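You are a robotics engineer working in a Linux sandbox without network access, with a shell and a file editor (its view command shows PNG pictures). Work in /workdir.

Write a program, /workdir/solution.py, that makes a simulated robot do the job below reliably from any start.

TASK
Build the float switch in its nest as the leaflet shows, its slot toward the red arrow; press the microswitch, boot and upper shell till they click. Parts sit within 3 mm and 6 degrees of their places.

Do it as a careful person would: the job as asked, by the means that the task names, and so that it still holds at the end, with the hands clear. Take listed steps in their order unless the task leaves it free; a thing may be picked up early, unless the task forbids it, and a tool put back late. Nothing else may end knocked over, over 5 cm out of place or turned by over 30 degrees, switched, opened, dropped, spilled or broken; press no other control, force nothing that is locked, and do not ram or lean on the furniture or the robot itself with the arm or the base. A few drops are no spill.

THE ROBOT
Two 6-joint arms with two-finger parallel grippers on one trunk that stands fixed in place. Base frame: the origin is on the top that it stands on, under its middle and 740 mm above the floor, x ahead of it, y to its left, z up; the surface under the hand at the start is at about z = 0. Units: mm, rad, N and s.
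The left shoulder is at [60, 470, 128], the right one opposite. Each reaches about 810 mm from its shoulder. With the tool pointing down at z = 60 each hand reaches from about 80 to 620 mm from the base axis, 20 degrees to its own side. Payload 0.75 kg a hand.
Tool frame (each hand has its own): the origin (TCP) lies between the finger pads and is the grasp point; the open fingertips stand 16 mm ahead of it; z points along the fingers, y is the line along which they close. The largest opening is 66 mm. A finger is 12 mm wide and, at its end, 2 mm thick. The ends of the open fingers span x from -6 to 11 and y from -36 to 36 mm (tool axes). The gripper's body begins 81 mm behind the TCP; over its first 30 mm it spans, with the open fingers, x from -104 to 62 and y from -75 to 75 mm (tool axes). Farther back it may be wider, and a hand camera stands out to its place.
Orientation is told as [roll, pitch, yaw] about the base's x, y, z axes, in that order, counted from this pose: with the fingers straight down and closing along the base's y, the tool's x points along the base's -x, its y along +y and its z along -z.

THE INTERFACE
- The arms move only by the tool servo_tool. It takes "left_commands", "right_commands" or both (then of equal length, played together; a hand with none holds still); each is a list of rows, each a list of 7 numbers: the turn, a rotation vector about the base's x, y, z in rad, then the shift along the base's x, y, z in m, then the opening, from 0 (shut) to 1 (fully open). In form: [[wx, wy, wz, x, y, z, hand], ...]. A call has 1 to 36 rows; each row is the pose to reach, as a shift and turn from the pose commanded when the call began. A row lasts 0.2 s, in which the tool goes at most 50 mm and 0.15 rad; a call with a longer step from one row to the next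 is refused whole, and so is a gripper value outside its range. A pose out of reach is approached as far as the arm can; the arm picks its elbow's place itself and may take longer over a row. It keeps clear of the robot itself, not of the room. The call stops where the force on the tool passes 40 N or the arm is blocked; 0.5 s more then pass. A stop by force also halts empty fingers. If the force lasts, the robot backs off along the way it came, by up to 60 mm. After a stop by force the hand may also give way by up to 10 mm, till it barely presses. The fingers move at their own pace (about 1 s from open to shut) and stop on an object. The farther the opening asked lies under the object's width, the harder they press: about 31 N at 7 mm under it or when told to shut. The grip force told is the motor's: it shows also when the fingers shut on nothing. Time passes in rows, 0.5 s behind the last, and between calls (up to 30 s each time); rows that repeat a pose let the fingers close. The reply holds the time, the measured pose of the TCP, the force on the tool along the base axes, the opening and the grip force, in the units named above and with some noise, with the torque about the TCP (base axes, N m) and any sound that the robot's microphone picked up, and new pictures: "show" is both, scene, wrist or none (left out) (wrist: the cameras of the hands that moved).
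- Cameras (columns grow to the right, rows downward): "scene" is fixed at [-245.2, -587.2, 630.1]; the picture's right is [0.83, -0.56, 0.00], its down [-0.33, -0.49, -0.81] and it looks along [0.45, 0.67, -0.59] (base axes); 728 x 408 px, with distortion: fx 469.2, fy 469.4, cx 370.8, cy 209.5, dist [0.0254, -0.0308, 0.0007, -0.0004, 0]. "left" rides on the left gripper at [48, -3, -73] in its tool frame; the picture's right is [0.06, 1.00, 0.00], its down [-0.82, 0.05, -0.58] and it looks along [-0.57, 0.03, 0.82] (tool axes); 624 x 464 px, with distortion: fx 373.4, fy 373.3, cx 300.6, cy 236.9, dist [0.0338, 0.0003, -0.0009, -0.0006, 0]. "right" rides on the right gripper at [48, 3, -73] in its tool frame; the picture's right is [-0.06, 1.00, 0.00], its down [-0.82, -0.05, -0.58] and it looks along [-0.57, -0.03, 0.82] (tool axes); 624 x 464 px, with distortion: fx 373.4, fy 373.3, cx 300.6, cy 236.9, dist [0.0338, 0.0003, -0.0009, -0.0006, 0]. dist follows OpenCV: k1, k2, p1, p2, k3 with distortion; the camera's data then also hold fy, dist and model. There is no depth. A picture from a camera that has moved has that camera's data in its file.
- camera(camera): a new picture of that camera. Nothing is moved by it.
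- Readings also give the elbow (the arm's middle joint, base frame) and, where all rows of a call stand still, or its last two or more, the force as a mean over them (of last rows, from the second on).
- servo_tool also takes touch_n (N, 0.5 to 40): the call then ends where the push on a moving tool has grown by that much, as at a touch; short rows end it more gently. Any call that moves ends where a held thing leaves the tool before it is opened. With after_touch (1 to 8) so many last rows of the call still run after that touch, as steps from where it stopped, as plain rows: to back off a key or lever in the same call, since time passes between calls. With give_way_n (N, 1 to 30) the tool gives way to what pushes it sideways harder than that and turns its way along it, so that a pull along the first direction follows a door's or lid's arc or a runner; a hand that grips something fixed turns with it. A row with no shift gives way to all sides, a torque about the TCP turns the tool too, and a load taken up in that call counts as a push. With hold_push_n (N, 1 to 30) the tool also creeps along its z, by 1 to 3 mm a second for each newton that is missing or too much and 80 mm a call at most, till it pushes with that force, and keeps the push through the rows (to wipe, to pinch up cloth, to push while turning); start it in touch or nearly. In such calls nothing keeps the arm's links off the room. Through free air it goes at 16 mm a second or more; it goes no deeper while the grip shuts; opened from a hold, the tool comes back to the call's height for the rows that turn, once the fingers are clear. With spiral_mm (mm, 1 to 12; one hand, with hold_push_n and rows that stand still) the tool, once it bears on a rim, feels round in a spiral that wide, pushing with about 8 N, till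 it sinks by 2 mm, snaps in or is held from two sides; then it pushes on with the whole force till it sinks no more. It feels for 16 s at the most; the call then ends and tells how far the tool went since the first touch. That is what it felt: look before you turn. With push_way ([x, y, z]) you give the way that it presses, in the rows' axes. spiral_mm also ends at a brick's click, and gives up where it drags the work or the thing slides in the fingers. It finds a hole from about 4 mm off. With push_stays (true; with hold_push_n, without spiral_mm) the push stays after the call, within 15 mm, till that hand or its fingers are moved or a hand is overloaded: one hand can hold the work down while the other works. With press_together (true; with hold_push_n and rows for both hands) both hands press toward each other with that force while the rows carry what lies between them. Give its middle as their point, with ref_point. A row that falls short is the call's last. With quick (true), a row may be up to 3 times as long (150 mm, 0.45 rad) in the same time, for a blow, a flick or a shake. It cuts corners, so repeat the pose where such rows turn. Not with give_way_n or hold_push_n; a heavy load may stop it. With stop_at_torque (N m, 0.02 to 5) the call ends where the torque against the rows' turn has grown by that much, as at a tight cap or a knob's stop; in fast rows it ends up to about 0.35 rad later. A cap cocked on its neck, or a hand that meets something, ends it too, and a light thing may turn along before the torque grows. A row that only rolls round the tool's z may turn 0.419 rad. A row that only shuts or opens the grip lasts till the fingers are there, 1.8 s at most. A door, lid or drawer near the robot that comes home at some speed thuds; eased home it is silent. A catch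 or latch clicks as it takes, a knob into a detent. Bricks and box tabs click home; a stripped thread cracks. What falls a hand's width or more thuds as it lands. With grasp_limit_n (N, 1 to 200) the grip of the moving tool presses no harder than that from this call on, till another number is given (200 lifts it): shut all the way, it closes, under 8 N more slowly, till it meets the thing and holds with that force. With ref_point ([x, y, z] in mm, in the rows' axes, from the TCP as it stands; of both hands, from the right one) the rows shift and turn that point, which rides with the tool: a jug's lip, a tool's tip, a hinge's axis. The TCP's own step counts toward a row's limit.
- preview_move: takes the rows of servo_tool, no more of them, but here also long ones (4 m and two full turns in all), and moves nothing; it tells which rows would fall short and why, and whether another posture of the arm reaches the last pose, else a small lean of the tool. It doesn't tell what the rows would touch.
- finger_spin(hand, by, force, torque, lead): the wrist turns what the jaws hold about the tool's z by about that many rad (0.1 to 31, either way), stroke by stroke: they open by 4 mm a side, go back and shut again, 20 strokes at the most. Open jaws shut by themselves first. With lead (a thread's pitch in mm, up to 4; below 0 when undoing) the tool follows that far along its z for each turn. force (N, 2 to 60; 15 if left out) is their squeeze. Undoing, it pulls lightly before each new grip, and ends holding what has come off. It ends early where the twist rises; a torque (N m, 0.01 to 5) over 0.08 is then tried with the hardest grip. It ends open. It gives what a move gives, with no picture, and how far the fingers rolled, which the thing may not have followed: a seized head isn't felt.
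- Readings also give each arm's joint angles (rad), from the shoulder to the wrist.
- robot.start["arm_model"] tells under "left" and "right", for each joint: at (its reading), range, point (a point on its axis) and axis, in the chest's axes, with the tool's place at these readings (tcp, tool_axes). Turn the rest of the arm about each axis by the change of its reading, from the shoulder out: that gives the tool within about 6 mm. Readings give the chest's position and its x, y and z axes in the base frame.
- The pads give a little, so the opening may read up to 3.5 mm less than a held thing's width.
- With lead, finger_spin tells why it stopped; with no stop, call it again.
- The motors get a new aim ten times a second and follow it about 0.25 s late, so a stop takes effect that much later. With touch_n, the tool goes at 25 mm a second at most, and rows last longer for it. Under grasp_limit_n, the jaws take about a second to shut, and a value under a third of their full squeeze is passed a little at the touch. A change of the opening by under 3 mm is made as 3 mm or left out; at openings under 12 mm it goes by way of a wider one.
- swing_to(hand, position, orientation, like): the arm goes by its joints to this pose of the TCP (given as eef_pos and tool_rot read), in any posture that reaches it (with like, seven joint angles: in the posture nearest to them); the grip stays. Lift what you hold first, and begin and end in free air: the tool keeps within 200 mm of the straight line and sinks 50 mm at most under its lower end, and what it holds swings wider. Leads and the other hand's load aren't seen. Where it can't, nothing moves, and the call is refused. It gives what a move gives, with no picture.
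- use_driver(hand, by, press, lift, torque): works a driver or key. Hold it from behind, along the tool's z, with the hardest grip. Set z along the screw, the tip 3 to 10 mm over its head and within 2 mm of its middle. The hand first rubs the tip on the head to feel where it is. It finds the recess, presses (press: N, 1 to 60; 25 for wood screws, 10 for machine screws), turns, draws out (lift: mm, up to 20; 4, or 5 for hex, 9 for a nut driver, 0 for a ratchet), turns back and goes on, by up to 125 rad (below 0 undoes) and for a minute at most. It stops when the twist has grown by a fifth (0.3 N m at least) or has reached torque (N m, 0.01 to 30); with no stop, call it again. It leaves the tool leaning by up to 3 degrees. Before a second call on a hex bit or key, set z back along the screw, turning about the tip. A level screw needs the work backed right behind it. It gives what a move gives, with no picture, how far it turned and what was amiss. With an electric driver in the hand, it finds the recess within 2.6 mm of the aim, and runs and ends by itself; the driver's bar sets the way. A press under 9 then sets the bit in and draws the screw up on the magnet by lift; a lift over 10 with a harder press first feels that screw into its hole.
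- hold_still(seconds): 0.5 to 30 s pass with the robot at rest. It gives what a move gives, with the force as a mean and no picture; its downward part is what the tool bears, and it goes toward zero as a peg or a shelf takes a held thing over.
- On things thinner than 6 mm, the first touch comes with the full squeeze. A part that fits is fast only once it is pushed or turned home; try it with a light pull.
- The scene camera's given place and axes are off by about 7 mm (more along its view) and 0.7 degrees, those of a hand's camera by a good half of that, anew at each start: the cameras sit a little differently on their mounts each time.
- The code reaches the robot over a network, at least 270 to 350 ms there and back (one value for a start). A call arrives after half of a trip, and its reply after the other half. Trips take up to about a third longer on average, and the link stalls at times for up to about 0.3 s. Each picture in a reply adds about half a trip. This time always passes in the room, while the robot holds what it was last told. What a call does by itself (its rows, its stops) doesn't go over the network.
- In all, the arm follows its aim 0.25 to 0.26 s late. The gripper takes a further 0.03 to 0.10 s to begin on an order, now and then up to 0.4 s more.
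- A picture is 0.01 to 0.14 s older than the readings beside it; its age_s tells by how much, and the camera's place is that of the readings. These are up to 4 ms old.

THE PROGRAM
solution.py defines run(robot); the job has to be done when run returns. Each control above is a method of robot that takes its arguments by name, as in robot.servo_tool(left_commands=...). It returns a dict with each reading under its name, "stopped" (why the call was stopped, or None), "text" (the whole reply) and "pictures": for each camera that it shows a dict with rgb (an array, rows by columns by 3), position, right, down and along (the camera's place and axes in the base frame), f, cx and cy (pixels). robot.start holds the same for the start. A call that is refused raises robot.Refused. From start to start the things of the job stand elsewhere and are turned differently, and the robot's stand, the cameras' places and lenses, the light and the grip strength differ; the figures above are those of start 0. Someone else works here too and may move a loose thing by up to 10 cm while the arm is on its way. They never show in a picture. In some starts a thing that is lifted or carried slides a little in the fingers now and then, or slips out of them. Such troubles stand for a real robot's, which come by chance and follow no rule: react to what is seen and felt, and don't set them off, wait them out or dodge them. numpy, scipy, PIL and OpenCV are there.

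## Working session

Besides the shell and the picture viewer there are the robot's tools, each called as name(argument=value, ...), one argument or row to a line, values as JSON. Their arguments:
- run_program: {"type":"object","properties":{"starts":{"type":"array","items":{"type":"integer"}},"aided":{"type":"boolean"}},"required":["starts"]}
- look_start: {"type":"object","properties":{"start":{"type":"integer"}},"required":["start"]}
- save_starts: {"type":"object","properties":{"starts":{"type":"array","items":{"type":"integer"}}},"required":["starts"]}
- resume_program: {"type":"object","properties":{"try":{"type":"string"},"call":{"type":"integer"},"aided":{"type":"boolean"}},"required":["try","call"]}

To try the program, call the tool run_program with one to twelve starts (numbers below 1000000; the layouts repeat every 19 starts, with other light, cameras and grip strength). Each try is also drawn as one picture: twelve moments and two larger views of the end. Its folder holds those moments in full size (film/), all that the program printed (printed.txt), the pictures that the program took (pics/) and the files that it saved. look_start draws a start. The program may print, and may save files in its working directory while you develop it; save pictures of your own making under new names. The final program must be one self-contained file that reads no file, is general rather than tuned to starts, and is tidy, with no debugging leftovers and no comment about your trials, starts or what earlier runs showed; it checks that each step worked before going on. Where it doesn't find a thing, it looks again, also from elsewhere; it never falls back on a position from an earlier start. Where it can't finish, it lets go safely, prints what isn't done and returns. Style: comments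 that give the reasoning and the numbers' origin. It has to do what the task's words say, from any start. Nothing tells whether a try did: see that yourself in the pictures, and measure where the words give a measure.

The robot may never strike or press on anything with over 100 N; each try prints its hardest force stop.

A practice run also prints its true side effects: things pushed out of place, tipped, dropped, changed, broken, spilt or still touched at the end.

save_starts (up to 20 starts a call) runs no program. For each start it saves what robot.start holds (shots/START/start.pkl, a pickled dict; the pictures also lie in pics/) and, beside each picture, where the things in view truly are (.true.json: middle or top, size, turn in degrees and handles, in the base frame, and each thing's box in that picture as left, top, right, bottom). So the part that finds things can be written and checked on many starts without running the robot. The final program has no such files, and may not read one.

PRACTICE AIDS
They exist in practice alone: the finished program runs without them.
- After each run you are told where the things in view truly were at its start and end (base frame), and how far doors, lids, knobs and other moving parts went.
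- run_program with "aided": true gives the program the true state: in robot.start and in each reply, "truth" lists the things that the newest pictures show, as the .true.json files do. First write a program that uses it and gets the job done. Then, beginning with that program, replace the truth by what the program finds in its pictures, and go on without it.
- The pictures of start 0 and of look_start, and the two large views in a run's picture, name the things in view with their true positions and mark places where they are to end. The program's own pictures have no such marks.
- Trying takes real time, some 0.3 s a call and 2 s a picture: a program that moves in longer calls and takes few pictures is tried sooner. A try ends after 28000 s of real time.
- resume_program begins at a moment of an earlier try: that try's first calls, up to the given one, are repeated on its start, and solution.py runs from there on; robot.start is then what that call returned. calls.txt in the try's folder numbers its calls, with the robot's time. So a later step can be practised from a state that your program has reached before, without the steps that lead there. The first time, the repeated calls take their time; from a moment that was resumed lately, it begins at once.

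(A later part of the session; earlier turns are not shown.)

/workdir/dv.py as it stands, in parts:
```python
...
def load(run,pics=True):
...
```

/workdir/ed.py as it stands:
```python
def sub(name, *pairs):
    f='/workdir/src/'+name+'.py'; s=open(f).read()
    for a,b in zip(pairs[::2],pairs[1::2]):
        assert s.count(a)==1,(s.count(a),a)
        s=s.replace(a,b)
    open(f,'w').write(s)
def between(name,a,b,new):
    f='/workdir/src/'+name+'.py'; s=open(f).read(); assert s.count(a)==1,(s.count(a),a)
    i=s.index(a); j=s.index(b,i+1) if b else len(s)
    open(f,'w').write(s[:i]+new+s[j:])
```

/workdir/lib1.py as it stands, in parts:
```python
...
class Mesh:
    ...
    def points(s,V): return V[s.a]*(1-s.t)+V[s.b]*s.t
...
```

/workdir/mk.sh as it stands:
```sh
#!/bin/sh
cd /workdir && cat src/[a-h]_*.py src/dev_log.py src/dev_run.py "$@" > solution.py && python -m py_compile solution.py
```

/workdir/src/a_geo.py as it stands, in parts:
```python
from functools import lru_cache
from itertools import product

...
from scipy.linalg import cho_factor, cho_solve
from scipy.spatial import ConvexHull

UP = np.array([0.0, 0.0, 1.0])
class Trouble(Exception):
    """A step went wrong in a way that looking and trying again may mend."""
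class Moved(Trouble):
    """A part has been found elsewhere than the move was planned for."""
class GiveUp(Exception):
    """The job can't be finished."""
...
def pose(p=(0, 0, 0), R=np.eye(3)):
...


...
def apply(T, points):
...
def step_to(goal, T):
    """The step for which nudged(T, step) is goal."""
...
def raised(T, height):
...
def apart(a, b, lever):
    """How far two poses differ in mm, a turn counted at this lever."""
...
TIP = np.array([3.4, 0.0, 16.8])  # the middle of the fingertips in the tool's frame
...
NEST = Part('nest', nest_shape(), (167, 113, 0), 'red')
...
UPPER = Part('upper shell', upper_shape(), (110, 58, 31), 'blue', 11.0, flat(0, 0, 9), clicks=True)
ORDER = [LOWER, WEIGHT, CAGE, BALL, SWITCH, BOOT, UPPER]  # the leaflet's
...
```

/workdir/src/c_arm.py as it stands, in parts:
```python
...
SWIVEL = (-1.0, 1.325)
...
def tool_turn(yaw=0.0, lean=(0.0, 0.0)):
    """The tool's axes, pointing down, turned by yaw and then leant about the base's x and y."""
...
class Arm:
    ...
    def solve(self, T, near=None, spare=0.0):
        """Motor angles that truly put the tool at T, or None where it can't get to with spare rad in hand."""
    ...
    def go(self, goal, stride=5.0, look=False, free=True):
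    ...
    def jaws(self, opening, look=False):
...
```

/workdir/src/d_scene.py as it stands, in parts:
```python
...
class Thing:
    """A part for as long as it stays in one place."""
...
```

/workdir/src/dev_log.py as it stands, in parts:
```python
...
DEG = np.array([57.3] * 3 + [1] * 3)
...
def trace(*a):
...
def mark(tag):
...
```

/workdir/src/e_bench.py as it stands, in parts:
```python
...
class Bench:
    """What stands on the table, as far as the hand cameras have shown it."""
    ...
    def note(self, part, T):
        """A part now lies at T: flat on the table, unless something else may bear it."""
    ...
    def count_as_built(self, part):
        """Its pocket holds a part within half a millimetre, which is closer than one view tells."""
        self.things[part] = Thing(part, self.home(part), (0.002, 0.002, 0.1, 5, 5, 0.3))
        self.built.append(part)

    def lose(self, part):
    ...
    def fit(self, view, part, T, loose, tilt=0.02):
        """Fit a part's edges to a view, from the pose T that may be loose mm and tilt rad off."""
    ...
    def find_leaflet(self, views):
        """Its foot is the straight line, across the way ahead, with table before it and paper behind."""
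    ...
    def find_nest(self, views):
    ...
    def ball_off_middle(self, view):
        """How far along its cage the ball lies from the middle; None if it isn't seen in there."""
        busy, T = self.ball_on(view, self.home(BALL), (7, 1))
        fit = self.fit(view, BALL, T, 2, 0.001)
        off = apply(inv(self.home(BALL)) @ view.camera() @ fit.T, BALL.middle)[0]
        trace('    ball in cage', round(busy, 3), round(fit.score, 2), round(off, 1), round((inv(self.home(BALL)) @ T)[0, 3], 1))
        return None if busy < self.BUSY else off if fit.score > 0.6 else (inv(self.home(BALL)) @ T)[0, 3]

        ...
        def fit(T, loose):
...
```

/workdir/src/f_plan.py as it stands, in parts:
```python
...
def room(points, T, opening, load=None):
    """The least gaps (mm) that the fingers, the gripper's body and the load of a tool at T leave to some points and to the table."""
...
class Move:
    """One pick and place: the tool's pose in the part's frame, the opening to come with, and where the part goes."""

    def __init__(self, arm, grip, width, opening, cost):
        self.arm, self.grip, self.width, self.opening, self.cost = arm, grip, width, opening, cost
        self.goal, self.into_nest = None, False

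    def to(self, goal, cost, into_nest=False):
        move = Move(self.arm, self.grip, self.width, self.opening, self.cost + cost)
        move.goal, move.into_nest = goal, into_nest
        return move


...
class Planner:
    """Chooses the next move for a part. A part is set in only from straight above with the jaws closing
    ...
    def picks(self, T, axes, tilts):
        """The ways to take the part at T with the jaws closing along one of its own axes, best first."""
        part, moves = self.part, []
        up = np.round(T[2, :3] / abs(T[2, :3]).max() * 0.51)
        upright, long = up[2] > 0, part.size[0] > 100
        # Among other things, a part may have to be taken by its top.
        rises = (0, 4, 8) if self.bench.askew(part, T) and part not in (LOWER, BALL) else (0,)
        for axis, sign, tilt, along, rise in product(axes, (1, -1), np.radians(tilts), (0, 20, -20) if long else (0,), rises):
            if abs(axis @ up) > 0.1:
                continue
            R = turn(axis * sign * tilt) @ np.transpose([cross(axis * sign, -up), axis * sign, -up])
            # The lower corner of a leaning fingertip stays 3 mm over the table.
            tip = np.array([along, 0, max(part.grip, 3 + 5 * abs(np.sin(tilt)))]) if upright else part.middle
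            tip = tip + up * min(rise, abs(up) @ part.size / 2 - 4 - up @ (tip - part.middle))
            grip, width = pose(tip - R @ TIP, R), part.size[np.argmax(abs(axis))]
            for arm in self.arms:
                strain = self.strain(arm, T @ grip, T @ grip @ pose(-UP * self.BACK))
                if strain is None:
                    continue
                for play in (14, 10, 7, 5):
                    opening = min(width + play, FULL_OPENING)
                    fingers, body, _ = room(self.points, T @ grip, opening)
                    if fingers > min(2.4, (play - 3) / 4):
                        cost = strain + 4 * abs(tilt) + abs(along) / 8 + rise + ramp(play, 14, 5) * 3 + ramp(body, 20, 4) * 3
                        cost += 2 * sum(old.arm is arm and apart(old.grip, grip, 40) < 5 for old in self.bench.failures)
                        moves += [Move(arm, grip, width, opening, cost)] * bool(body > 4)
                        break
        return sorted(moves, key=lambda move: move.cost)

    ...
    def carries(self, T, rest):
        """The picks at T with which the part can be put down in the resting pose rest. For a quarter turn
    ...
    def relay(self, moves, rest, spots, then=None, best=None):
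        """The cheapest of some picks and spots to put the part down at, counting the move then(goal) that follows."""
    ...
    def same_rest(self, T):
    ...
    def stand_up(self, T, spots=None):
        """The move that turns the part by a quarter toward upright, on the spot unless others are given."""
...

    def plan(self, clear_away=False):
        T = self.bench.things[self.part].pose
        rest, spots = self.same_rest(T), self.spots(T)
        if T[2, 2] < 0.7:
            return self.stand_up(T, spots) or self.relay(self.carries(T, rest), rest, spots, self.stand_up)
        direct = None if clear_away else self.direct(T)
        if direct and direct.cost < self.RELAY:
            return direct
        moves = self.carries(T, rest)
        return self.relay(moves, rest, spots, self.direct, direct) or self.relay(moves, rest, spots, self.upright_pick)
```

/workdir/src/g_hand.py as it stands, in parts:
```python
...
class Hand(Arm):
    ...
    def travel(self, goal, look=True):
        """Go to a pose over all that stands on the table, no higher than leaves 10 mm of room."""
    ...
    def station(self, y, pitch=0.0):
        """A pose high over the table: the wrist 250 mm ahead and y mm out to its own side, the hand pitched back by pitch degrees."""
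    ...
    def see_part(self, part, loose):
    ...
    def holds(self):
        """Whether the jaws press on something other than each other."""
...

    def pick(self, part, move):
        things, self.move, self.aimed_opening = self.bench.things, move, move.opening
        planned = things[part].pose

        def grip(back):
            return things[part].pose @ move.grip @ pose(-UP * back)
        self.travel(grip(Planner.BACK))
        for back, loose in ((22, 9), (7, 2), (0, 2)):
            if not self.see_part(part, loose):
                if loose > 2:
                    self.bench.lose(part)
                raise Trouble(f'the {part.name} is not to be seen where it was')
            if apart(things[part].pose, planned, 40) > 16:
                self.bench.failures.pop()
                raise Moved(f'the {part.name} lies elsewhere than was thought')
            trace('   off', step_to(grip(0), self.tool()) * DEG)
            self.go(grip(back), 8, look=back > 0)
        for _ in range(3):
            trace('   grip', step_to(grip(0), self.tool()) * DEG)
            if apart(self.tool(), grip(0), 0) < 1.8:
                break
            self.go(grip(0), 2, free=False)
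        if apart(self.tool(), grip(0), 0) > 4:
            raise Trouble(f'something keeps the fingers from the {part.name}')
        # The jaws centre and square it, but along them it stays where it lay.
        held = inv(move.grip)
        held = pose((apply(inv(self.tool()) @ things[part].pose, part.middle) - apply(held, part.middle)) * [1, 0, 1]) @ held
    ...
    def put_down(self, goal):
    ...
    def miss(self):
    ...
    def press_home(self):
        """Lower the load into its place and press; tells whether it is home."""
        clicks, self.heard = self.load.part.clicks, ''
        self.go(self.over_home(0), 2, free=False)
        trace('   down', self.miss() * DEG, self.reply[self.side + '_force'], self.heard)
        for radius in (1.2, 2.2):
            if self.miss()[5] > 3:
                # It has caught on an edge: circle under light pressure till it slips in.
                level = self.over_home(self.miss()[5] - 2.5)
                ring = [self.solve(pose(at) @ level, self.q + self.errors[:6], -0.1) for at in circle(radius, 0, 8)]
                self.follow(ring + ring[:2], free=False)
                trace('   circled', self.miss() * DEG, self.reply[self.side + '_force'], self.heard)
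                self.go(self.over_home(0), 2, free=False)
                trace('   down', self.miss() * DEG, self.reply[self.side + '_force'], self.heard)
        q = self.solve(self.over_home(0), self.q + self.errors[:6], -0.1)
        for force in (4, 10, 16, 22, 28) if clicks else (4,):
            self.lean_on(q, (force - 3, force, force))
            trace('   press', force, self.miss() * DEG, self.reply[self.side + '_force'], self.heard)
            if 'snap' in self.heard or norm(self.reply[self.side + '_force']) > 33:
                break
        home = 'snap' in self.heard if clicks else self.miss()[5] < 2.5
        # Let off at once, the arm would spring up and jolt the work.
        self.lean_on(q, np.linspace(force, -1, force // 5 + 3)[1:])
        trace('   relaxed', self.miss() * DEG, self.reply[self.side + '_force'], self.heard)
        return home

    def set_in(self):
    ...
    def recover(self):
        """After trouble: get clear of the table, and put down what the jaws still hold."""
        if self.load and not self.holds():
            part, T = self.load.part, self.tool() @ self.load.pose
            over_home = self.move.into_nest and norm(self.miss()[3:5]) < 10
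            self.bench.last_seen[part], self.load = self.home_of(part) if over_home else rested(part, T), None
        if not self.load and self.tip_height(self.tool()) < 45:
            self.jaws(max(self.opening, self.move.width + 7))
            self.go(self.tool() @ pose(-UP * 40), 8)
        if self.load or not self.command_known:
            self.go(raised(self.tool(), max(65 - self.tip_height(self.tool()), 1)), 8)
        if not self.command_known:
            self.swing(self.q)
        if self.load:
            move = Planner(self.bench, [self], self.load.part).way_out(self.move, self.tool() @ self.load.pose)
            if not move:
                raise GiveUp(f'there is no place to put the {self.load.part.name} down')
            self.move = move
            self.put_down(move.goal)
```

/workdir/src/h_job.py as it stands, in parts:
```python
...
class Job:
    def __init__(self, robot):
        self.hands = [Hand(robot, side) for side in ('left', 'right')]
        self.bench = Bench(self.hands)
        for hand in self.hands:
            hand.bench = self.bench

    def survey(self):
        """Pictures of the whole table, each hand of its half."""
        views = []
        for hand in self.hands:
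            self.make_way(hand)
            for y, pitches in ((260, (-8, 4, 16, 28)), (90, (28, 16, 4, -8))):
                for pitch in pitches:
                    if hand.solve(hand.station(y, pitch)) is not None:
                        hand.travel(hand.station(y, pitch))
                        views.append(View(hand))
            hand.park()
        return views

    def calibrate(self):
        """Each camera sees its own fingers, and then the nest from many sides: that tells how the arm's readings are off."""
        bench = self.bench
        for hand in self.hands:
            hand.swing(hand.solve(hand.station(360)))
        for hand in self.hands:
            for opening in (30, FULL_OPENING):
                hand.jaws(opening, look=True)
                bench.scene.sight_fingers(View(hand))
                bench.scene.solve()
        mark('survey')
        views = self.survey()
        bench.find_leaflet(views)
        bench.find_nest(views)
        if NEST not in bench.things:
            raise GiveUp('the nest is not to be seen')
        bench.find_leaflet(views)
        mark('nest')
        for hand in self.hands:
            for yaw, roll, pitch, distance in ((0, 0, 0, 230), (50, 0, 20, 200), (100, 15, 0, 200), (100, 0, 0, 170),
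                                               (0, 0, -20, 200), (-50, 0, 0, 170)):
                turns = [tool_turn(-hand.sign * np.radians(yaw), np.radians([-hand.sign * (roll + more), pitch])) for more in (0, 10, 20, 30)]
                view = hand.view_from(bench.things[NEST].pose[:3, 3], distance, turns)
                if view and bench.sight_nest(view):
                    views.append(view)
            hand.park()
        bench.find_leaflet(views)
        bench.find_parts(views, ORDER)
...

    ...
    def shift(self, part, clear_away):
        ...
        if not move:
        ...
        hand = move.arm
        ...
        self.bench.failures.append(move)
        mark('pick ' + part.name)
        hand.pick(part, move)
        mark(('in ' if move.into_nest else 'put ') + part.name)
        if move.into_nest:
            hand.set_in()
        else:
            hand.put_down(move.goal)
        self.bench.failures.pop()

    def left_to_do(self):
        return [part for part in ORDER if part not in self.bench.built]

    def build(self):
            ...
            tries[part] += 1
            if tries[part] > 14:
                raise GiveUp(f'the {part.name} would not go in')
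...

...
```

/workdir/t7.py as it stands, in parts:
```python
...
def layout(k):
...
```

look_start(
  start=11,
)

```text
clock: 0.0
left_eef_pos: [348.5, 64.0, 210.7]
left_tool_rot: [0.011, 0.007, -0.002]
left_force: [-0.5, 0.3, 0.2]
left_torque: [0.01, -0.01, 0.02]
left_opening: 66.0
left_grip_force: 0.0
left_joint angles: [0.953, 0.545, 0.0, 0.836, 0.0, 1.773, 0.951]
left_elbow: [180.0, 302.0, 353.9]
right_eef_pos: [300.5, -291.1, 289.3]
right_tool_rot: [-0.005, 0.007, 0.001]
right_force: [-0.5, -0.2, -1.1]
right_torque: [-0.02, 0.01, 0.03]
right_opening: 66.0
right_grip_force: 0.0
right_joint angles: [0.639, -0.175, 0.0, 1.56, 0.0, 1.765, 0.637]
right_elbow: [64.9, -466.0, 433.8]
chest position: [0.1, -0.0, 128.0]
chest axes: [[1.0, 0.0, 0.0], [0.0, 1.0, 0.0], [0.0, 0.0, 1.0]]
pictures: runs/013_start11/pics/000_scene.png, runs/013_start11/pics/000_right.png, runs/013_start11/pics/000_left.png
```

View /workdir/runs/013_start11/pics/000_scene.png

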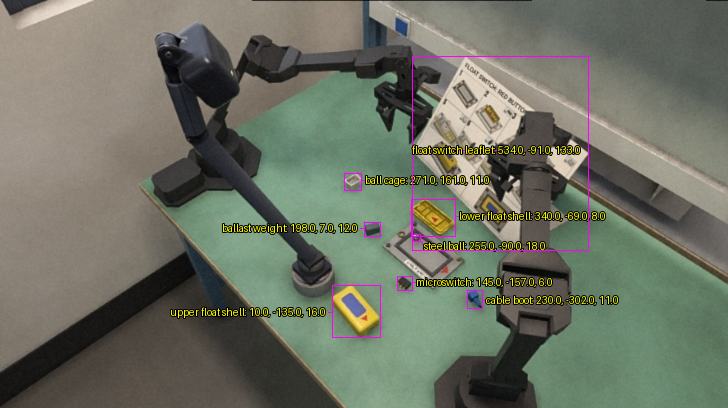

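```bash
cd /workdir && python t7.py 11 16 17 18
```

```text
11 [ 242. -126.] 12s ball: r0/14/7.4 | lowe: r0/8/0.9 | weig: r0/14/2.3 | cage: l0/14/6.9>(210,60|0) r0/14/2.3 | ball: r0/14/0.0 | micr: r11/14/18.9>(359,-99|11) l40/14/10.9>(360,-90|50) r0/14/0.1 | boot: r0/14/0.1 | uppe: NONE
16 [294.  26.] 1s ball: l0/14/5.6 | lowe: l0/8/0.0 | weig: l0/14/0.0 | cage: l0/14/1.9 | ball: l0/14/0.0 | micr: r40/14/13.5>(300,-150|50) r0/14/0.0 | boot: r0/14/0.0 | uppe: r0/8/0.0
17 [246.  28.] 9s lowe: l0/8/0.0 | weig: l35/14/9.0>(180,180|35) l0/14/0.0 | cage: r0/14/0.0 | ball: l29/14/8.2>(150,180|29) l0/14/1.0 | micr: l0/14/15.7>(359,110|0) l40/14/11.2>(360,120|50) l0/14/0.0 | boot: r0/14/0.2 | uppe: r0/8/5.4
18 [294. -36.] 11s lowe: l0/8/0.5 | weig: l0/14/1.6 | cage: r0/14/1.9 | ball: l0/14/0.0 | micr: l12/14/17.2>(339,120|12) l40/14/14.3>(330,120|50) l0/14/4.0 | boot: r0/14/0.0 | uppe: r0/8/3.7
```

```bash
cd /workdir && cp -r src tmp/src_013 && python - <<'E'
from ed import *
sub('f_plan',
'''    """One pick and place: the tool's pose in the part's frame, the opening to come with, and where the part goes."""

    def __init__(self, arm, grip, width, opening, cost):
        self.arm, self.grip, self.width, self.opening, self.cost = arm, grip, width, opening, cost
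        self.goal, self.into_nest = None, False

    def to(self, goal, cost, into_nest=False):
        move = Move(self.arm, self.grip, self.width, self.opening, self.cost + cost)
''',
'''    """One pick and place: the tool's pose in the part's frame, the part's width between the jaws
    (0: it is dragged, not taken), the opening to come with, and where the part goes."""

    def __init__(self, arm, part, grip, width, opening, cost):
        self.arm, self.part, self.grip, self.width, self.opening, self.cost = arm, part, grip, width, opening, cost
        self.goal, self.into_nest = None, False

    def to(self, goal, cost, into_nest=False):
        move = Move(self.arm, self.part, self.grip, self.width, self.opening, self.cost + cost)
''',
'moves += [Move(arm, grip, width, opening, cost)]','moves += [Move(arm, part, grip, width, opening, cost)]',
'''    def plan(self, clear_away=False):
        T = self.bench.things[self.part].pose
        rest, spots = self.same_rest(T), self.spots(T)
        if T[2, 2] < 0.7:
            return self.stand_up(T, spots) or self.relay(self.carries(T, rest), rest, spots, self.stand_up)
''',
'''    def drag(self, T, spots):
        """Beside the trunk a hand gets to a part only leaning away from it, and its jaws may then not close
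        across the part. It can still press its shut fingertips on the part's top and draw it to a free spot."""
        part, moves, middle = self.part, [], apply(T, self.part.middle)
        low, skin = self.points[self.points[:, 2] < 2 * middle[2]], apply(T, part.skin[::4])

        def clear(tool, shift):
            steps = np.linspace(0, 1, 20)[1:, None] * shift
            return all(min(room(self.points, pose(step) @ tool, 0)) > 6 and cKDTree(low).query(skin + step)[0].min() > 5 for step in steps)
        for arm, lean, yaw, along in product(self.arms, np.radians([25, 32, 39, 46]), (0, 1.5, -1.5), (0, 35, -35) if part.size[0] > 100 else (0,)):
            R = tool_turn(yaw, (-arm.sign * lean * np.cos(SWIVEL[1]), lean))
            tool = pose(middle * [1, 1, 2] + along * T[:3, 0] - R @ TIP, R)
            strain = self.strain(arm, tool, tool @ pose(-UP * self.BACK))
            if strain is not None:
                moves.append(Move(arm, part, inv(T) @ tool, 0, 40, strain + 4 * lean + abs(along) / 20))
        for (_, spot), move in product(sorted(spots, key=lambda entry: norm(entry[1] - middle[:2]))[:12], sorted(moves, key=lambda move: move.cost)):
            shift = np.r_[spot - middle[:2], 0]
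            end = pose(shift) @ T @ move.grip
            if self.strain(move.arm, end, raised(end, 50)) is not None and clear(T @ move.grip, shift):
                return move.to(pose(shift) @ T, 0)
        return None

    def plan(self, clear_away=False):
        T = self.bench.things[self.part].pose
        rest, spots = self.same_rest(T), self.spots(T)
        if T[2, 2] < 0.7:
            return self.stand_up(T, spots) or self.relay(self.carries(T, rest), rest, spots, self.stand_up) or self.drag(T, spots)
''',
'''self.relay(moves, rest, spots, self.upright_pick)''','''self.relay(moves, rest, spots, self.upright_pick) or self.drag(T, spots)''')
sub('a_geo','from scipy.spatial import ConvexHull','from scipy.spatial import ConvexHull, cKDTree')
between('g_hand','    def pick(self, part, move):','        for _ in range(3):\n            trace(\'   grip\'','''    def over_grip(self, back):
        """The tool's pose so far back along its fingers from the grip on the part, where that was seen last."""
        return self.bench.things[self.move.part].pose @ self.move.grip @ pose(-UP * back)

    def approach(self, move, backs):
        """Come in to a part in steps that end so many mm short of the grip, looking before each."""
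        part, self.move, self.aimed_opening, self.heard = move.part, move, move.opening, ''
        planned = self.bench.things[part].pose
        self.travel(self.over_grip(Planner.BACK))
        for back, loose in zip(backs, (9, 2, 2)):
            if not self.see_part(part, loose):
                if loose > 2:
                    self.bench.lose(part)
                raise Trouble(f'the {part.name} is not to be seen where it was')
            if apart(self.bench.things[part].pose, planned, 40) > 16:
                self.bench.failures.pop()
                raise Moved(f'the {part.name} lies elsewhere than was thought')
            trace('   off', step_to(self.over_grip(0), self.tool()) * DEG)
            self.go(self.over_grip(back), 8, look=back > 0)

    def drag(self, move):
        self.approach(move, [22])
        self.jaws(0)
        # Aimed 6 mm too low, the soft arm presses with about 7 N.
        self.go(raised(self.over_grip(0), -6), 3, free=False)
        trace('   on top', step_to(self.tool(), self.over_grip(0)) * DEG, self.reply[self.side + '_force'])
        self.go(raised(move.goal @ move.grip, -6), 6, free=False)
        trace('   dragged', step_to(self.tool(), move.goal @ move.grip) * DEG, self.reply[self.side + '_force'])
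        self.bench.note(move.part, move.goal)
        self.bench.lose(move.part)
        self.go(raised(move.goal @ move.grip, 40))

    def pick(self, move):
        part, things, grip = move.part, self.bench.things, self.over_grip
        self.approach(move, [22, 7, 0])
''')
sub('g_hand',
'''        clicks, self.heard = self.load.part.clicks, \'\'
''','''        clicks = self.load.part.clicks
''',
'''        home = 'snap' in self.heard if clicks else self.miss()[5] < 2.5
''','''        down = self.miss()[5] < 2.5
''',
'''        return home
''','''        return 'snap' in self.heard if clicks else down
''',
'''        if self.load and not self.holds():
            part, T''','''        if self.move and self.move.into_nest and self.move.part.clicks and 'snap' in self.heard:
            self.bench.count_as_built(self.move.part)
            self.load = None
        if self.load and not self.holds():
            part, T''')
sub('e_bench','''        self.built.append(part)
''','''        self.built += [part] * (part not in self.built)
''','''off if fit.score > 0.6 else''','''off if fit.score > 0.8 else''')
sub('h_job','''        mark('pick ' + part.name)
        hand.pick(part, move)
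        mark(('in ' if move.into_nest else 'put ') + part.name)
        if move.into_nest:
            hand.set_in()
        else:
            hand.put_down(move.goal)
''','''        mark('pick ' + part.name)
        if not move.width:
            hand.drag(move)
        elif move.into_nest:
            hand.pick(move)
            mark('in ' + part.name)
            hand.set_in()
        else:
            hand.pick(move)
            mark('put ' + part.name)
            hand.put_down(move.goal)
''','if tries[part] > 14:','if tries[part] > 20:',
'''        """Pictures of the whole table, each hand of its half."""
        views = []
''','''        """Pictures of the whole table, each hand of its half, and each time from other places than the last."""
        views, aside = [], next(self.asides)
''','''                    if hand.solve(hand.station(y, pitch)) is not None:
                        hand.travel(hand.station(y, pitch))
''','''                    station = hand.station(y + aside, pitch + aside / 10)
                    if hand.solve(station) is not None:
                        hand.travel(station)
''','''        self.bench = Bench(self.hands)
''','''        self.bench, self.asides = Bench(self.hands), cycle([0, 50, -40])
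''','''        views = self.survey()
        bench.find_leaflet(views)
        bench.find_nest(views)
        if NEST not in bench.things:
            raise GiveUp('the nest is not to be seen')
''','''        views = []
        for _ in range(3):
            views += self.survey()
            bench.find_leaflet(views)
            bench.find_nest(views)
            if NEST in bench.things:
                break
        else:
            raise GiveUp('the nest is not to be seen')
''')
sub('a_geo','from itertools import product','from itertools import cycle, product')
E
./mk.sh && python - <<'E'
from t7 import *
arms,B=layout(11)
for p in ORDER[:-1]: B.things[p]=Thing(p,B.things[NEST].pose@p.place)
t0=time.time(); m=Planner(B,arms,UPPER).plan(); print(time.time()-t0, m.arm.side, m.width, m.cost, m.goal[:3,3]); T=B.things[UPPER].pose@m.grip; print(T.round(2), apply(T,TIP), m.arm.solve(T)*57.3)
B.things[UPPER].pose=m.goal; m=Planner(B,arms,UPPER).plan(); print(m.arm.side,m.width,m.cost,m.into_nest)
E
ls runs/012_start1; sed -n 1,12p runs/012_start1/printed.txt
```

```text
0.1990184783935547 right 0 3.2114058236695664 [ 150. -300.    0.]
[[  -0.1   -0.7   -0.7   22.4]
 [  -1.    -0.     0.2 -134.6]
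 [  -0.1    0.7   -0.7   42.8]
 [   0.     0.     0.     1. ]] [  10. -135.   31.] [ 70.8  12.9 126.9  56.   61.9 -52.8]
right 58.0 1.4240868409415934 True
calls.txt
film
film.png
log.pkl
pics
printed.txt
solution.py
state_112_395.4.pkl
state_126_439.7.pkl
state_139_491.0.pkl
state_152_531.5.pkl
state_171_580.1.pkl
state_190_627.7.pkl
state_38_132.3.pkl
state_58_220.1.pkl
state_68_265.6.pkl
state_87_319.6.pkl
state_96_351.5.pkl
trace.txt
Trying again: the right arm stopped short: stopped in row 9 (right hand): the held thing left the tool; the commanded pose is now the measured one.
Trying again: the jaws have not got the cage.
The float switch is built.
 214 END cpu 131 clock 693.4 pics 141
```

run_program(
  starts=[11,16,17,18,8,6,1,5,19,21,28,30],
  aided=true,
)

```text
start 11: the program ran to its end; ended at 722 s after 221 calls; force stops 0; side effects: none; picture: runs/014_start11/film.png
truly, at the start (base frame, mm): lower float shell middle [340.0, -69.0, 8.0], turned 88.0 degrees; ballast weight middle [198.0, 7.0, 12.0], turned 65.0 degrees; ball cage middle [271.0, 161.0, 11.0], turned -5.0 degrees; steel ball middle [255.0, -90.0, 18.0], turned -41.0 degrees; microswitch middle [145.0, -157.0, 6.0], turned 176.0 degrees; cable boot middle [230.0, -302.0, 11.0], turned -107.0 degrees; upper float shell middle [10.0, -135.0, 16.0], turned -96.0 degrees; float switch leaflet middle [534.0, -91.0, 133.0], turned -100.0 degrees
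truly, at the end (base frame, mm): lower float shell middle [240.0, -130.0, 16.0], turned -90.0 degrees; ballast weight middle [240.0, -91.0, 24.0], turned 90.0 degrees; ball cage middle [240.0, -124.0, 23.0], turned 90.0 degrees; microswitch middle [240.0, -153.0, 22.0], turned -90.0 degrees; cable boot middle [240.0, -180.0, 23.0], turned -90.0 degrees; upper float shell middle [240.0, -130.0, 33.0], turned -90.0 degrees; float switch leaflet middle [534.0, -91.0, 133.0], turned -100.0 degrees
The float switch is built.
 221 END cpu 96 clock 721.5 pics 127

start 16: the program ran to its end; ended at 589 s after 194 calls; force stops 0; side effects: none; picture: runs/014_start16/film.png
truly, at the start (base frame, mm): lower float shell middle [250.0, 221.0, 8.0], turned -29.0 degrees; ballast weight middle [276.0, 306.0, 12.0], turned -81.0 degrees; ball cage middle [197.0, 18.0, 11.0], turned 86.0 degrees; steel ball middle [292.0, 197.0, 22.0], turned 171.0 degrees; microswitch middle [311.0, -116.0, 6.0], turned -88.0 degrees; cable boot middle [297.0, -308.0, 11.0], turned -102.0 degrees; upper float shell middle [202.0, -93.0, 16.0], turned 150.0 degrees; float switch leaflet middle [453.0, 147.0, 133.0], turned -91.0 degrees
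truly, at the end (base frame, mm): lower float shell middle [290.0, 20.0, 16.0], turned -90.0 degrees; ballast weight middle [291.0, 58.0, 24.0], turned 90.0 degrees; ball cage middle [291.0, 27.0, 23.0], turned 90.0 degrees; steel ball middle [290.0, 24.0, 25.0], turned 84.0 degrees; microswitch middle [290.0, -3.0, 22.0], turned -90.0 degrees; cable boot middle [290.0, -30.0, 23.0], turned -90.0 degrees; upper float shell middle [290.0, 20.0, 33.0], turned -90.0 degrees; float switch leaflet middle [453.0, 147.0, 133.0], turned -91.0 degrees
The float switch is built.
 194 END cpu 112 clock 588.6 pics 115

start 17: the program ran to its end; ended at 758 s after 238 calls; force stops 0; side effects: none; picture: runs/014_start17/film.png
truly, at the start (base frame, mm): lower float shell middle [213.0, 216.0, 8.0], turned 12.0 degrees; ballast weight middle [89.0, 114.0, 12.0], turned 152.0 degrees; ball cage middle [303.0, -188.0, 11.0], turned -96.0 degrees; steel ball middle [51.0, 239.0, 10.0], turned -28.0 degrees; microswitch middle [366.0, 88.0, 6.0], turned -5.0 degrees; cable boot middle [403.0, -308.0, 11.0], turned 135.0 degrees; upper float shell middle [147.0, -100.0, 16.0], turned -48.0 degrees; float switch leaflet middle [544.0, -7.0, 133.0], turned -102.0 degrees
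truly, at the end (base frame, mm): lower float shell middle [240.0, 21.0, 16.0], turned -90.0 degrees; ball cage middle [240.0, 27.0, 23.0], turned -90.0 degrees; steel ball middle [239.0, 26.0, 25.0], turned -148.0 degrees; microswitch middle [240.0, -2.0, 22.0], turned -90.0 degrees; cable boot middle [240.0, -29.0, 23.0], turned -90.0 degrees; upper float shell middle [240.0, 21.0, 33.0], turned -90.0 degrees
Trying again: the lower shell lies elsewhere than was thought.
Trying again: the left arm stopped short: stopped in row 9 (left hand): the held thing left the tool; the commanded pose is now the measured one.
Trying again: the weight lies elsewhere than was thought.
The float switch is built.
 238 END cpu 108 clock 757.6 pics 138

start 18: the program ran to its end; ended at 607 s after 191 calls; force stops 0; side effects: none; picture: runs/014_start18/film.png
truly, at the start (base frame, mm): lower float shell middle [219.0, 170.0, 8.0], turned -172.0 degrees; ballast weight middle [404.0, 231.0, 12.0], turned -7.0 degrees; ball cage middle [197.0, 0.0, 11.0], turned 178.0 degrees; steel ball middle [240.0, 102.0, 10.0], turned -131.0 degrees; microswitch middle [407.0, 23.0, 6.0], turned -178.0 degrees; cable boot middle [254.0, -131.0, 11.0], turned 170.0 degrees; upper float shell middle [168.0, -97.0, 16.0], turned -69.0 degrees; float switch leaflet middle [565.0, 43.0, 133.0], turned -90.0 degrees
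truly, at the end (base frame, mm): lower float shell middle [290.0, -31.0, 16.0], turned -90.0 degrees; ball cage middle [291.0, -25.0, 23.0], turned 90.0 degrees; steel ball middle [291.0, -25.0, 25.0], turned 138.0 degrees; microswitch middle [290.0, -53.0, 22.0], turned -90.0 degrees; cable boot middle [290.0, -81.0, 23.0], turned -90.0 degrees; upper float shell middle [290.0, -31.0, 33.0], turned -90.0 degrees
Trying again: the right arm stopped short: stopped in row 8 (right hand): the held thing left the tool; the commanded pose is now the measured one.
The float switch is built.
 191 END cpu 105 clock 606.5 pics 119

start 8: the program ran to its end; ended at 795 s after 244 calls; force stops 0; side effects: none; picture: runs/014_start8/film.png
truly, at the start (base frame, mm): lower float shell middle [42.0, 141.0, 8.0], turned 5.0 degrees; ballast weight middle [294.0, 206.0, 12.0], turned -115.0 degrees; ball cage middle [186.0, 86.0, 11.0], turned 4.0 degrees; steel ball middle [84.0, 14.0, 10.0], turned 72.0 degrees; microswitch middle [310.0, 66.0, 6.0], turned -160.0 degrees; cable boot middle [270.0, -236.0, 11.0], turned -159.0 degrees; upper float shell middle [120.0, -204.0, 16.0], turned 109.0 degrees; float switch leaflet middle [486.0, 42.0, 133.0], turned -78.0 degrees
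truly, at the end (base frame, mm): lower float shell middle [189.0, -31.0, 16.0], turned -90.0 degrees; ball cage middle [190.0, -24.0, 23.0], turned 90.0 degrees; microswitch middle [189.0, -53.0, 22.0], turned -90.0 degrees; cable boot middle [189.0, -81.0, 23.0], turned -90.0 degrees; upper float shell middle [189.0, -31.0, 33.0], turned -90.0 degrees; float switch leaflet middle [486.0, 42.0, 133.0], turned -78.0 degrees
The float switch is built.
 244 END cpu 114 clock 795.0 pics 142

start 6: the program ran to its end; ended at 646 s after 197 calls; force stops 0; side effects: none; picture: runs/014_start6/film.png
truly, at the start (base frame, mm): lower float shell middle [348.0, 206.0, 8.0], turned -123.0 degrees; ballast weight middle [305.0, 331.0, 12.0], turned -49.0 degrees; ball cage middle [363.0, 34.0, 11.0], turned -113.0 degrees; steel ball middle [64.0, 123.0, 10.0], turned 35.0 degrees; microswitch middle [101.0, -39.0, 6.0], turned -109.0 degrees; cable boot middle [384.0, -25.0, 11.0], turned -14.0 degrees; upper float shell middle [265.0, -179.0, 16.0], turned -170.0 degrees; float switch leaflet middle [535.0, 4.0, 133.0], turned -87.0 degrees
truly, at the end (base frame, mm): lower float shell middle [239.0, 70.0, 16.0], turned -90.0 degrees; ballast weight middle [239.0, 108.0, 24.0], turned -90.0 degrees; ball cage middle [240.0, 76.0, 23.0], turned -90.0 degrees; steel ball middle [239.0, 75.0, 25.0], turned -24.0 degrees; upper float shell middle [239.0, 70.0, 33.0], turned -90.0 degrees
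Trying again: the lower shell is not to be seen where it was.
Trying again: the right arm stopped short: stopped in row 7 (right hand): the held thing left the tool; the commanded pose is now the measured one.
The float switch is built.
 197 END cpu 109 clock 645.6 pics 116

start 1: the program ran to its end; ended at 615 s after 190 calls; force stops 0; side effects: none; picture: runs/014_start1/film.png
truly, at the start (base frame, mm): lower float shell middle [175.0, 84.0, 8.0], turned 126.0 degrees; ballast weight middle [378.0, -30.0, 12.0], turned -66.0 degrees; ball cage middle [406.0, -93.0, 11.0], turned -73.0 degrees; steel ball middle [271.0, 194.0, 10.0], turned -48.0 degrees; microswitch middle [331.0, -82.0, 6.0], turned -173.0 degrees; cable boot middle [385.0, -174.0, 11.0], turned -142.0 degrees; upper float shell middle [187.0, -126.0, 16.0], turned 168.0 degrees; float switch leaflet middle [551.0, 114.0, 133.0], turned -87.0 degrees
truly, at the end (base frame, mm): lower float shell middle [290.0, 20.0, 16.0], turned -90.0 degrees; ballast weight middle [290.0, 58.0, 24.0], turned 90.0 degrees; ball cage middle [290.0, 26.0, 23.0], turned 91.0 degrees; steel ball middle [290.0, 27.0, 25.0], turned -138.0 degrees; microswitch middle [291.0, -2.0, 22.0], turned -90.0 degrees; cable boot middle [291.0, -30.0, 23.0], turned -90.0 degrees; upper float shell middle [290.0, 20.0, 33.0], turned -90.0 degrees; float switch leaflet middle [551.0, 114.0, 133.0], turned -87.0 degrees
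The float switch is built.
 190 END cpu 117 clock 614.8 pics 115

start 5: the program ran to its end; ended at 715 s after 224 calls; force stops 0; side effects: none; picture: runs/014_start5/film.png
truly, at the start (base frame, mm): lower float shell middle [295.0, 279.0, 8.0], turned -170.0 degrees; ballast weight middle [374.0, 136.0, 12.0], turned -28.0 degrees; ball cage middle [214.0, 91.0, 11.0], turned -31.0 degrees; steel ball middle [386.0, 7.0, 10.0], turned -131.0 degrees; microswitch middle [338.0, -135.0, 6.0], turned 36.0 degrees; cable boot middle [159.0, -56.0, 11.0], turned -161.0 degrees; upper float shell middle [310.0, -263.0, 16.0], turned -174.0 degrees; float switch leaflet middle [588.0, -107.0, 133.0], turned -78.0 degrees
truly, at the end (base frame, mm): lower float shell middle [290.0, -30.0, 16.0], turned -90.0 degrees; ballast weight middle [290.0, 8.0, 24.0], turned 90.0 degrees; ball cage middle [290.0, -24.0, 23.0], turned 90.0 degrees; steel ball middle [291.0, -24.0, 25.0], turned -40.0 degrees; microswitch middle [290.0, -53.0, 22.0], turned -90.0 degrees; cable boot middle [290.0, -80.0, 23.0], turned -90.0 degrees; upper float shell middle [290.0, -30.0, 33.0], turned -90.0 degrees
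Trying again: the left arm stopped short: stopped in row 6 (left hand): the held thing left the tool; the commanded pose is now the measured one.
Trying again: the right arm stopped short: stopped in row 20 (right hand): the held thing left the tool; the commanded pose is now the measured one.
The float switch is built.
 224 END cpu 111 clock 714.9 pics 139

start 19: the program ran to its end; ended at 630 s after 213 calls; force stops 0; side effects: none; picture: runs/014_start19/film.png
truly, at the start (base frame, mm): lower float shell middle [295.0, 298.0, 8.0], turned 148.0 degrees; ballast weight middle [144.0, 75.0, 12.0], turned -133.0 degrees; ball cage middle [314.0, 195.0, 11.0], turned 143.0 degrees; steel ball middle [375.0, 87.0, 10.0], turned 2.0 degrees; microswitch middle [116.0, -96.0, 6.0], turned -163.0 degrees; cable boot middle [152.0, -3.0, 11.0], turned -58.0 degrees; upper float shell middle [128.0, -251.0, 16.0], turned -153.0 degrees; float switch leaflet middle [545.0, 31.0, 133.0], turned -92.0 degrees
truly, at the end (base frame, mm): lower float shell middle [240.0, 20.0, 16.0], turned -90.0 degrees; ballast weight middle [239.0, 59.0, 24.0], turned 90.0 degrees; ball cage middle [239.0, 27.0, 23.0], turned 90.0 degrees; steel ball middle [239.0, 27.0, 25.0], turned 92.0 degrees; cable boot middle [240.0, -30.0, 23.0], turned -90.0 degrees; upper float shell middle [240.0, 20.0, 33.0], turned -90.0 degrees
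Trying again: the right arm stopped short: stopped in row 7 (right hand): the held thing left the tool; the commanded pose is now the measured one.
The float switch is built.
 213 END cpu 89 clock 630.1 pics 128

start 21: the program ran to its end; ended at 607 s after 191 calls; force stops 0; side effects: none; picture: runs/014_start21/film.png
truly, at the start (base frame, mm): lower float shell middle [163.0, 131.0, 8.0], turned 163.0 degrees; ballast weight middle [331.0, 133.0, 12.0], turned 69.0 degrees; ball cage middle [384.0, -2.0, 11.0], turned 170.0 degrees; steel ball middle [387.0, 108.0, 10.0], turned 152.0 degrees; microswitch middle [203.0, -174.0, 6.0], turned -58.0 degrees; cable boot middle [334.0, -78.0, 11.0], turned 28.0 degrees; upper float shell middle [151.0, -15.0, 16.0], turned 141.0 degrees; float switch leaflet middle [597.0, 36.0, 133.0], turned -97.0 degrees
truly, at the end (base frame, mm): lower float shell middle [290.0, 20.0, 16.0], turned -90.0 degrees; ballast weight middle [290.0, 58.0, 24.0], turned -90.0 degrees; ball cage middle [289.0, 26.0, 23.0], turned 90.0 degrees; steel ball middle [289.0, 26.0, 25.0], turned 62.0 degrees; cable boot middle [289.0, -30.0, 23.0], turned -90.0 degrees; upper float shell middle [290.0, 20.0, 33.0], turned -90.0 degrees
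The float switch is built.
 191 END cpu 103 clock 606.6 pics 114

start 28: the program ran to its end; ended at 644 s after 206 calls; force stops 0; side effects: none; picture: runs/014_start28/film.png
truly, at the start (base frame, mm): lower float shell middle [145.0, 45.0, 8.0], turned -118.0 degrees; ballast weight middle [376.0, 31.0, 12.0], turned -86.0 degrees; ball cage middle [214.0, 262.0, 11.0], turned 88.0 degrees; steel ball middle [300.0, 192.0, 10.0], turned -111.0 degrees; microswitch middle [346.0, 191.0, 6.0], turned 77.0 degrees; cable boot middle [99.0, -68.0, 11.0], turned 42.0 degrees; upper float shell middle [184.0, -235.0, 16.0], turned 151.0 degrees; float switch leaflet middle [587.0, -62.0, 133.0], turned -96.0 degrees
truly, at the end (base frame, mm): lower float shell middle [290.0, 21.0, 16.0], turned -90.0 degrees; ballast weight middle [290.0, 59.0, 24.0], turned -90.0 degrees; ball cage middle [289.0, 28.0, 23.0], turned -90.0 degrees; steel ball middle [289.0, 27.0, 25.0], turned 160.0 degrees; microswitch middle [290.0, -2.0, 22.0], turned -90.0 degrees; cable boot middle [290.0, -29.0, 23.0], turned -90.0 degrees; upper float shell middle [290.0, 21.0, 33.0], turned -90.0 degrees
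The float switch is built.
 206 END cpu 94 clock 643.7 pics 123

start 30: the program ran to its end; ended at 899 s after 288 calls; force stops 0; side effects: none; picture: runs/014_start30/film.png
truly, at the start (base frame, mm): lower float shell middle [340.0, -69.0, 8.0], turned 88.0 degrees; ballast weight middle [198.0, 7.0, 12.0], turned 65.0 degrees; ball cage middle [271.0, 161.0, 11.0], turned -5.0 degrees; steel ball middle [255.0, -90.0, 18.0], turned -41.0 degrees; microswitch middle [145.0, -157.0, 6.0], turned 176.0 degrees; cable boot middle [230.0, -302.0, 11.0], turned -107.0 degrees; upper float shell middle [10.0, -135.0, 16.0], turned -96.0 degrees; float switch leaflet middle [534.0, -91.0, 133.0], turned -100.0 degrees
truly, at the end (base frame, mm): lower float shell middle [239.0, -131.0, 16.0], turned -90.0 degrees; cable boot middle [239.0, -181.0, 23.0], turned -90.0 degrees; upper float shell middle [239.0, -131.0, 33.0], turned -90.0 degrees; float switch leaflet middle [534.0, -91.0, 133.0], turned -100.0 degrees
Trying again: the microswitch lies elsewhere than was thought.
Trying again: the upper shell is not to be seen.
Trying again: the upper shell is not to be seen.
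The float switch is built.
 288 END cpu 100 clock 898.5 pics 183
```

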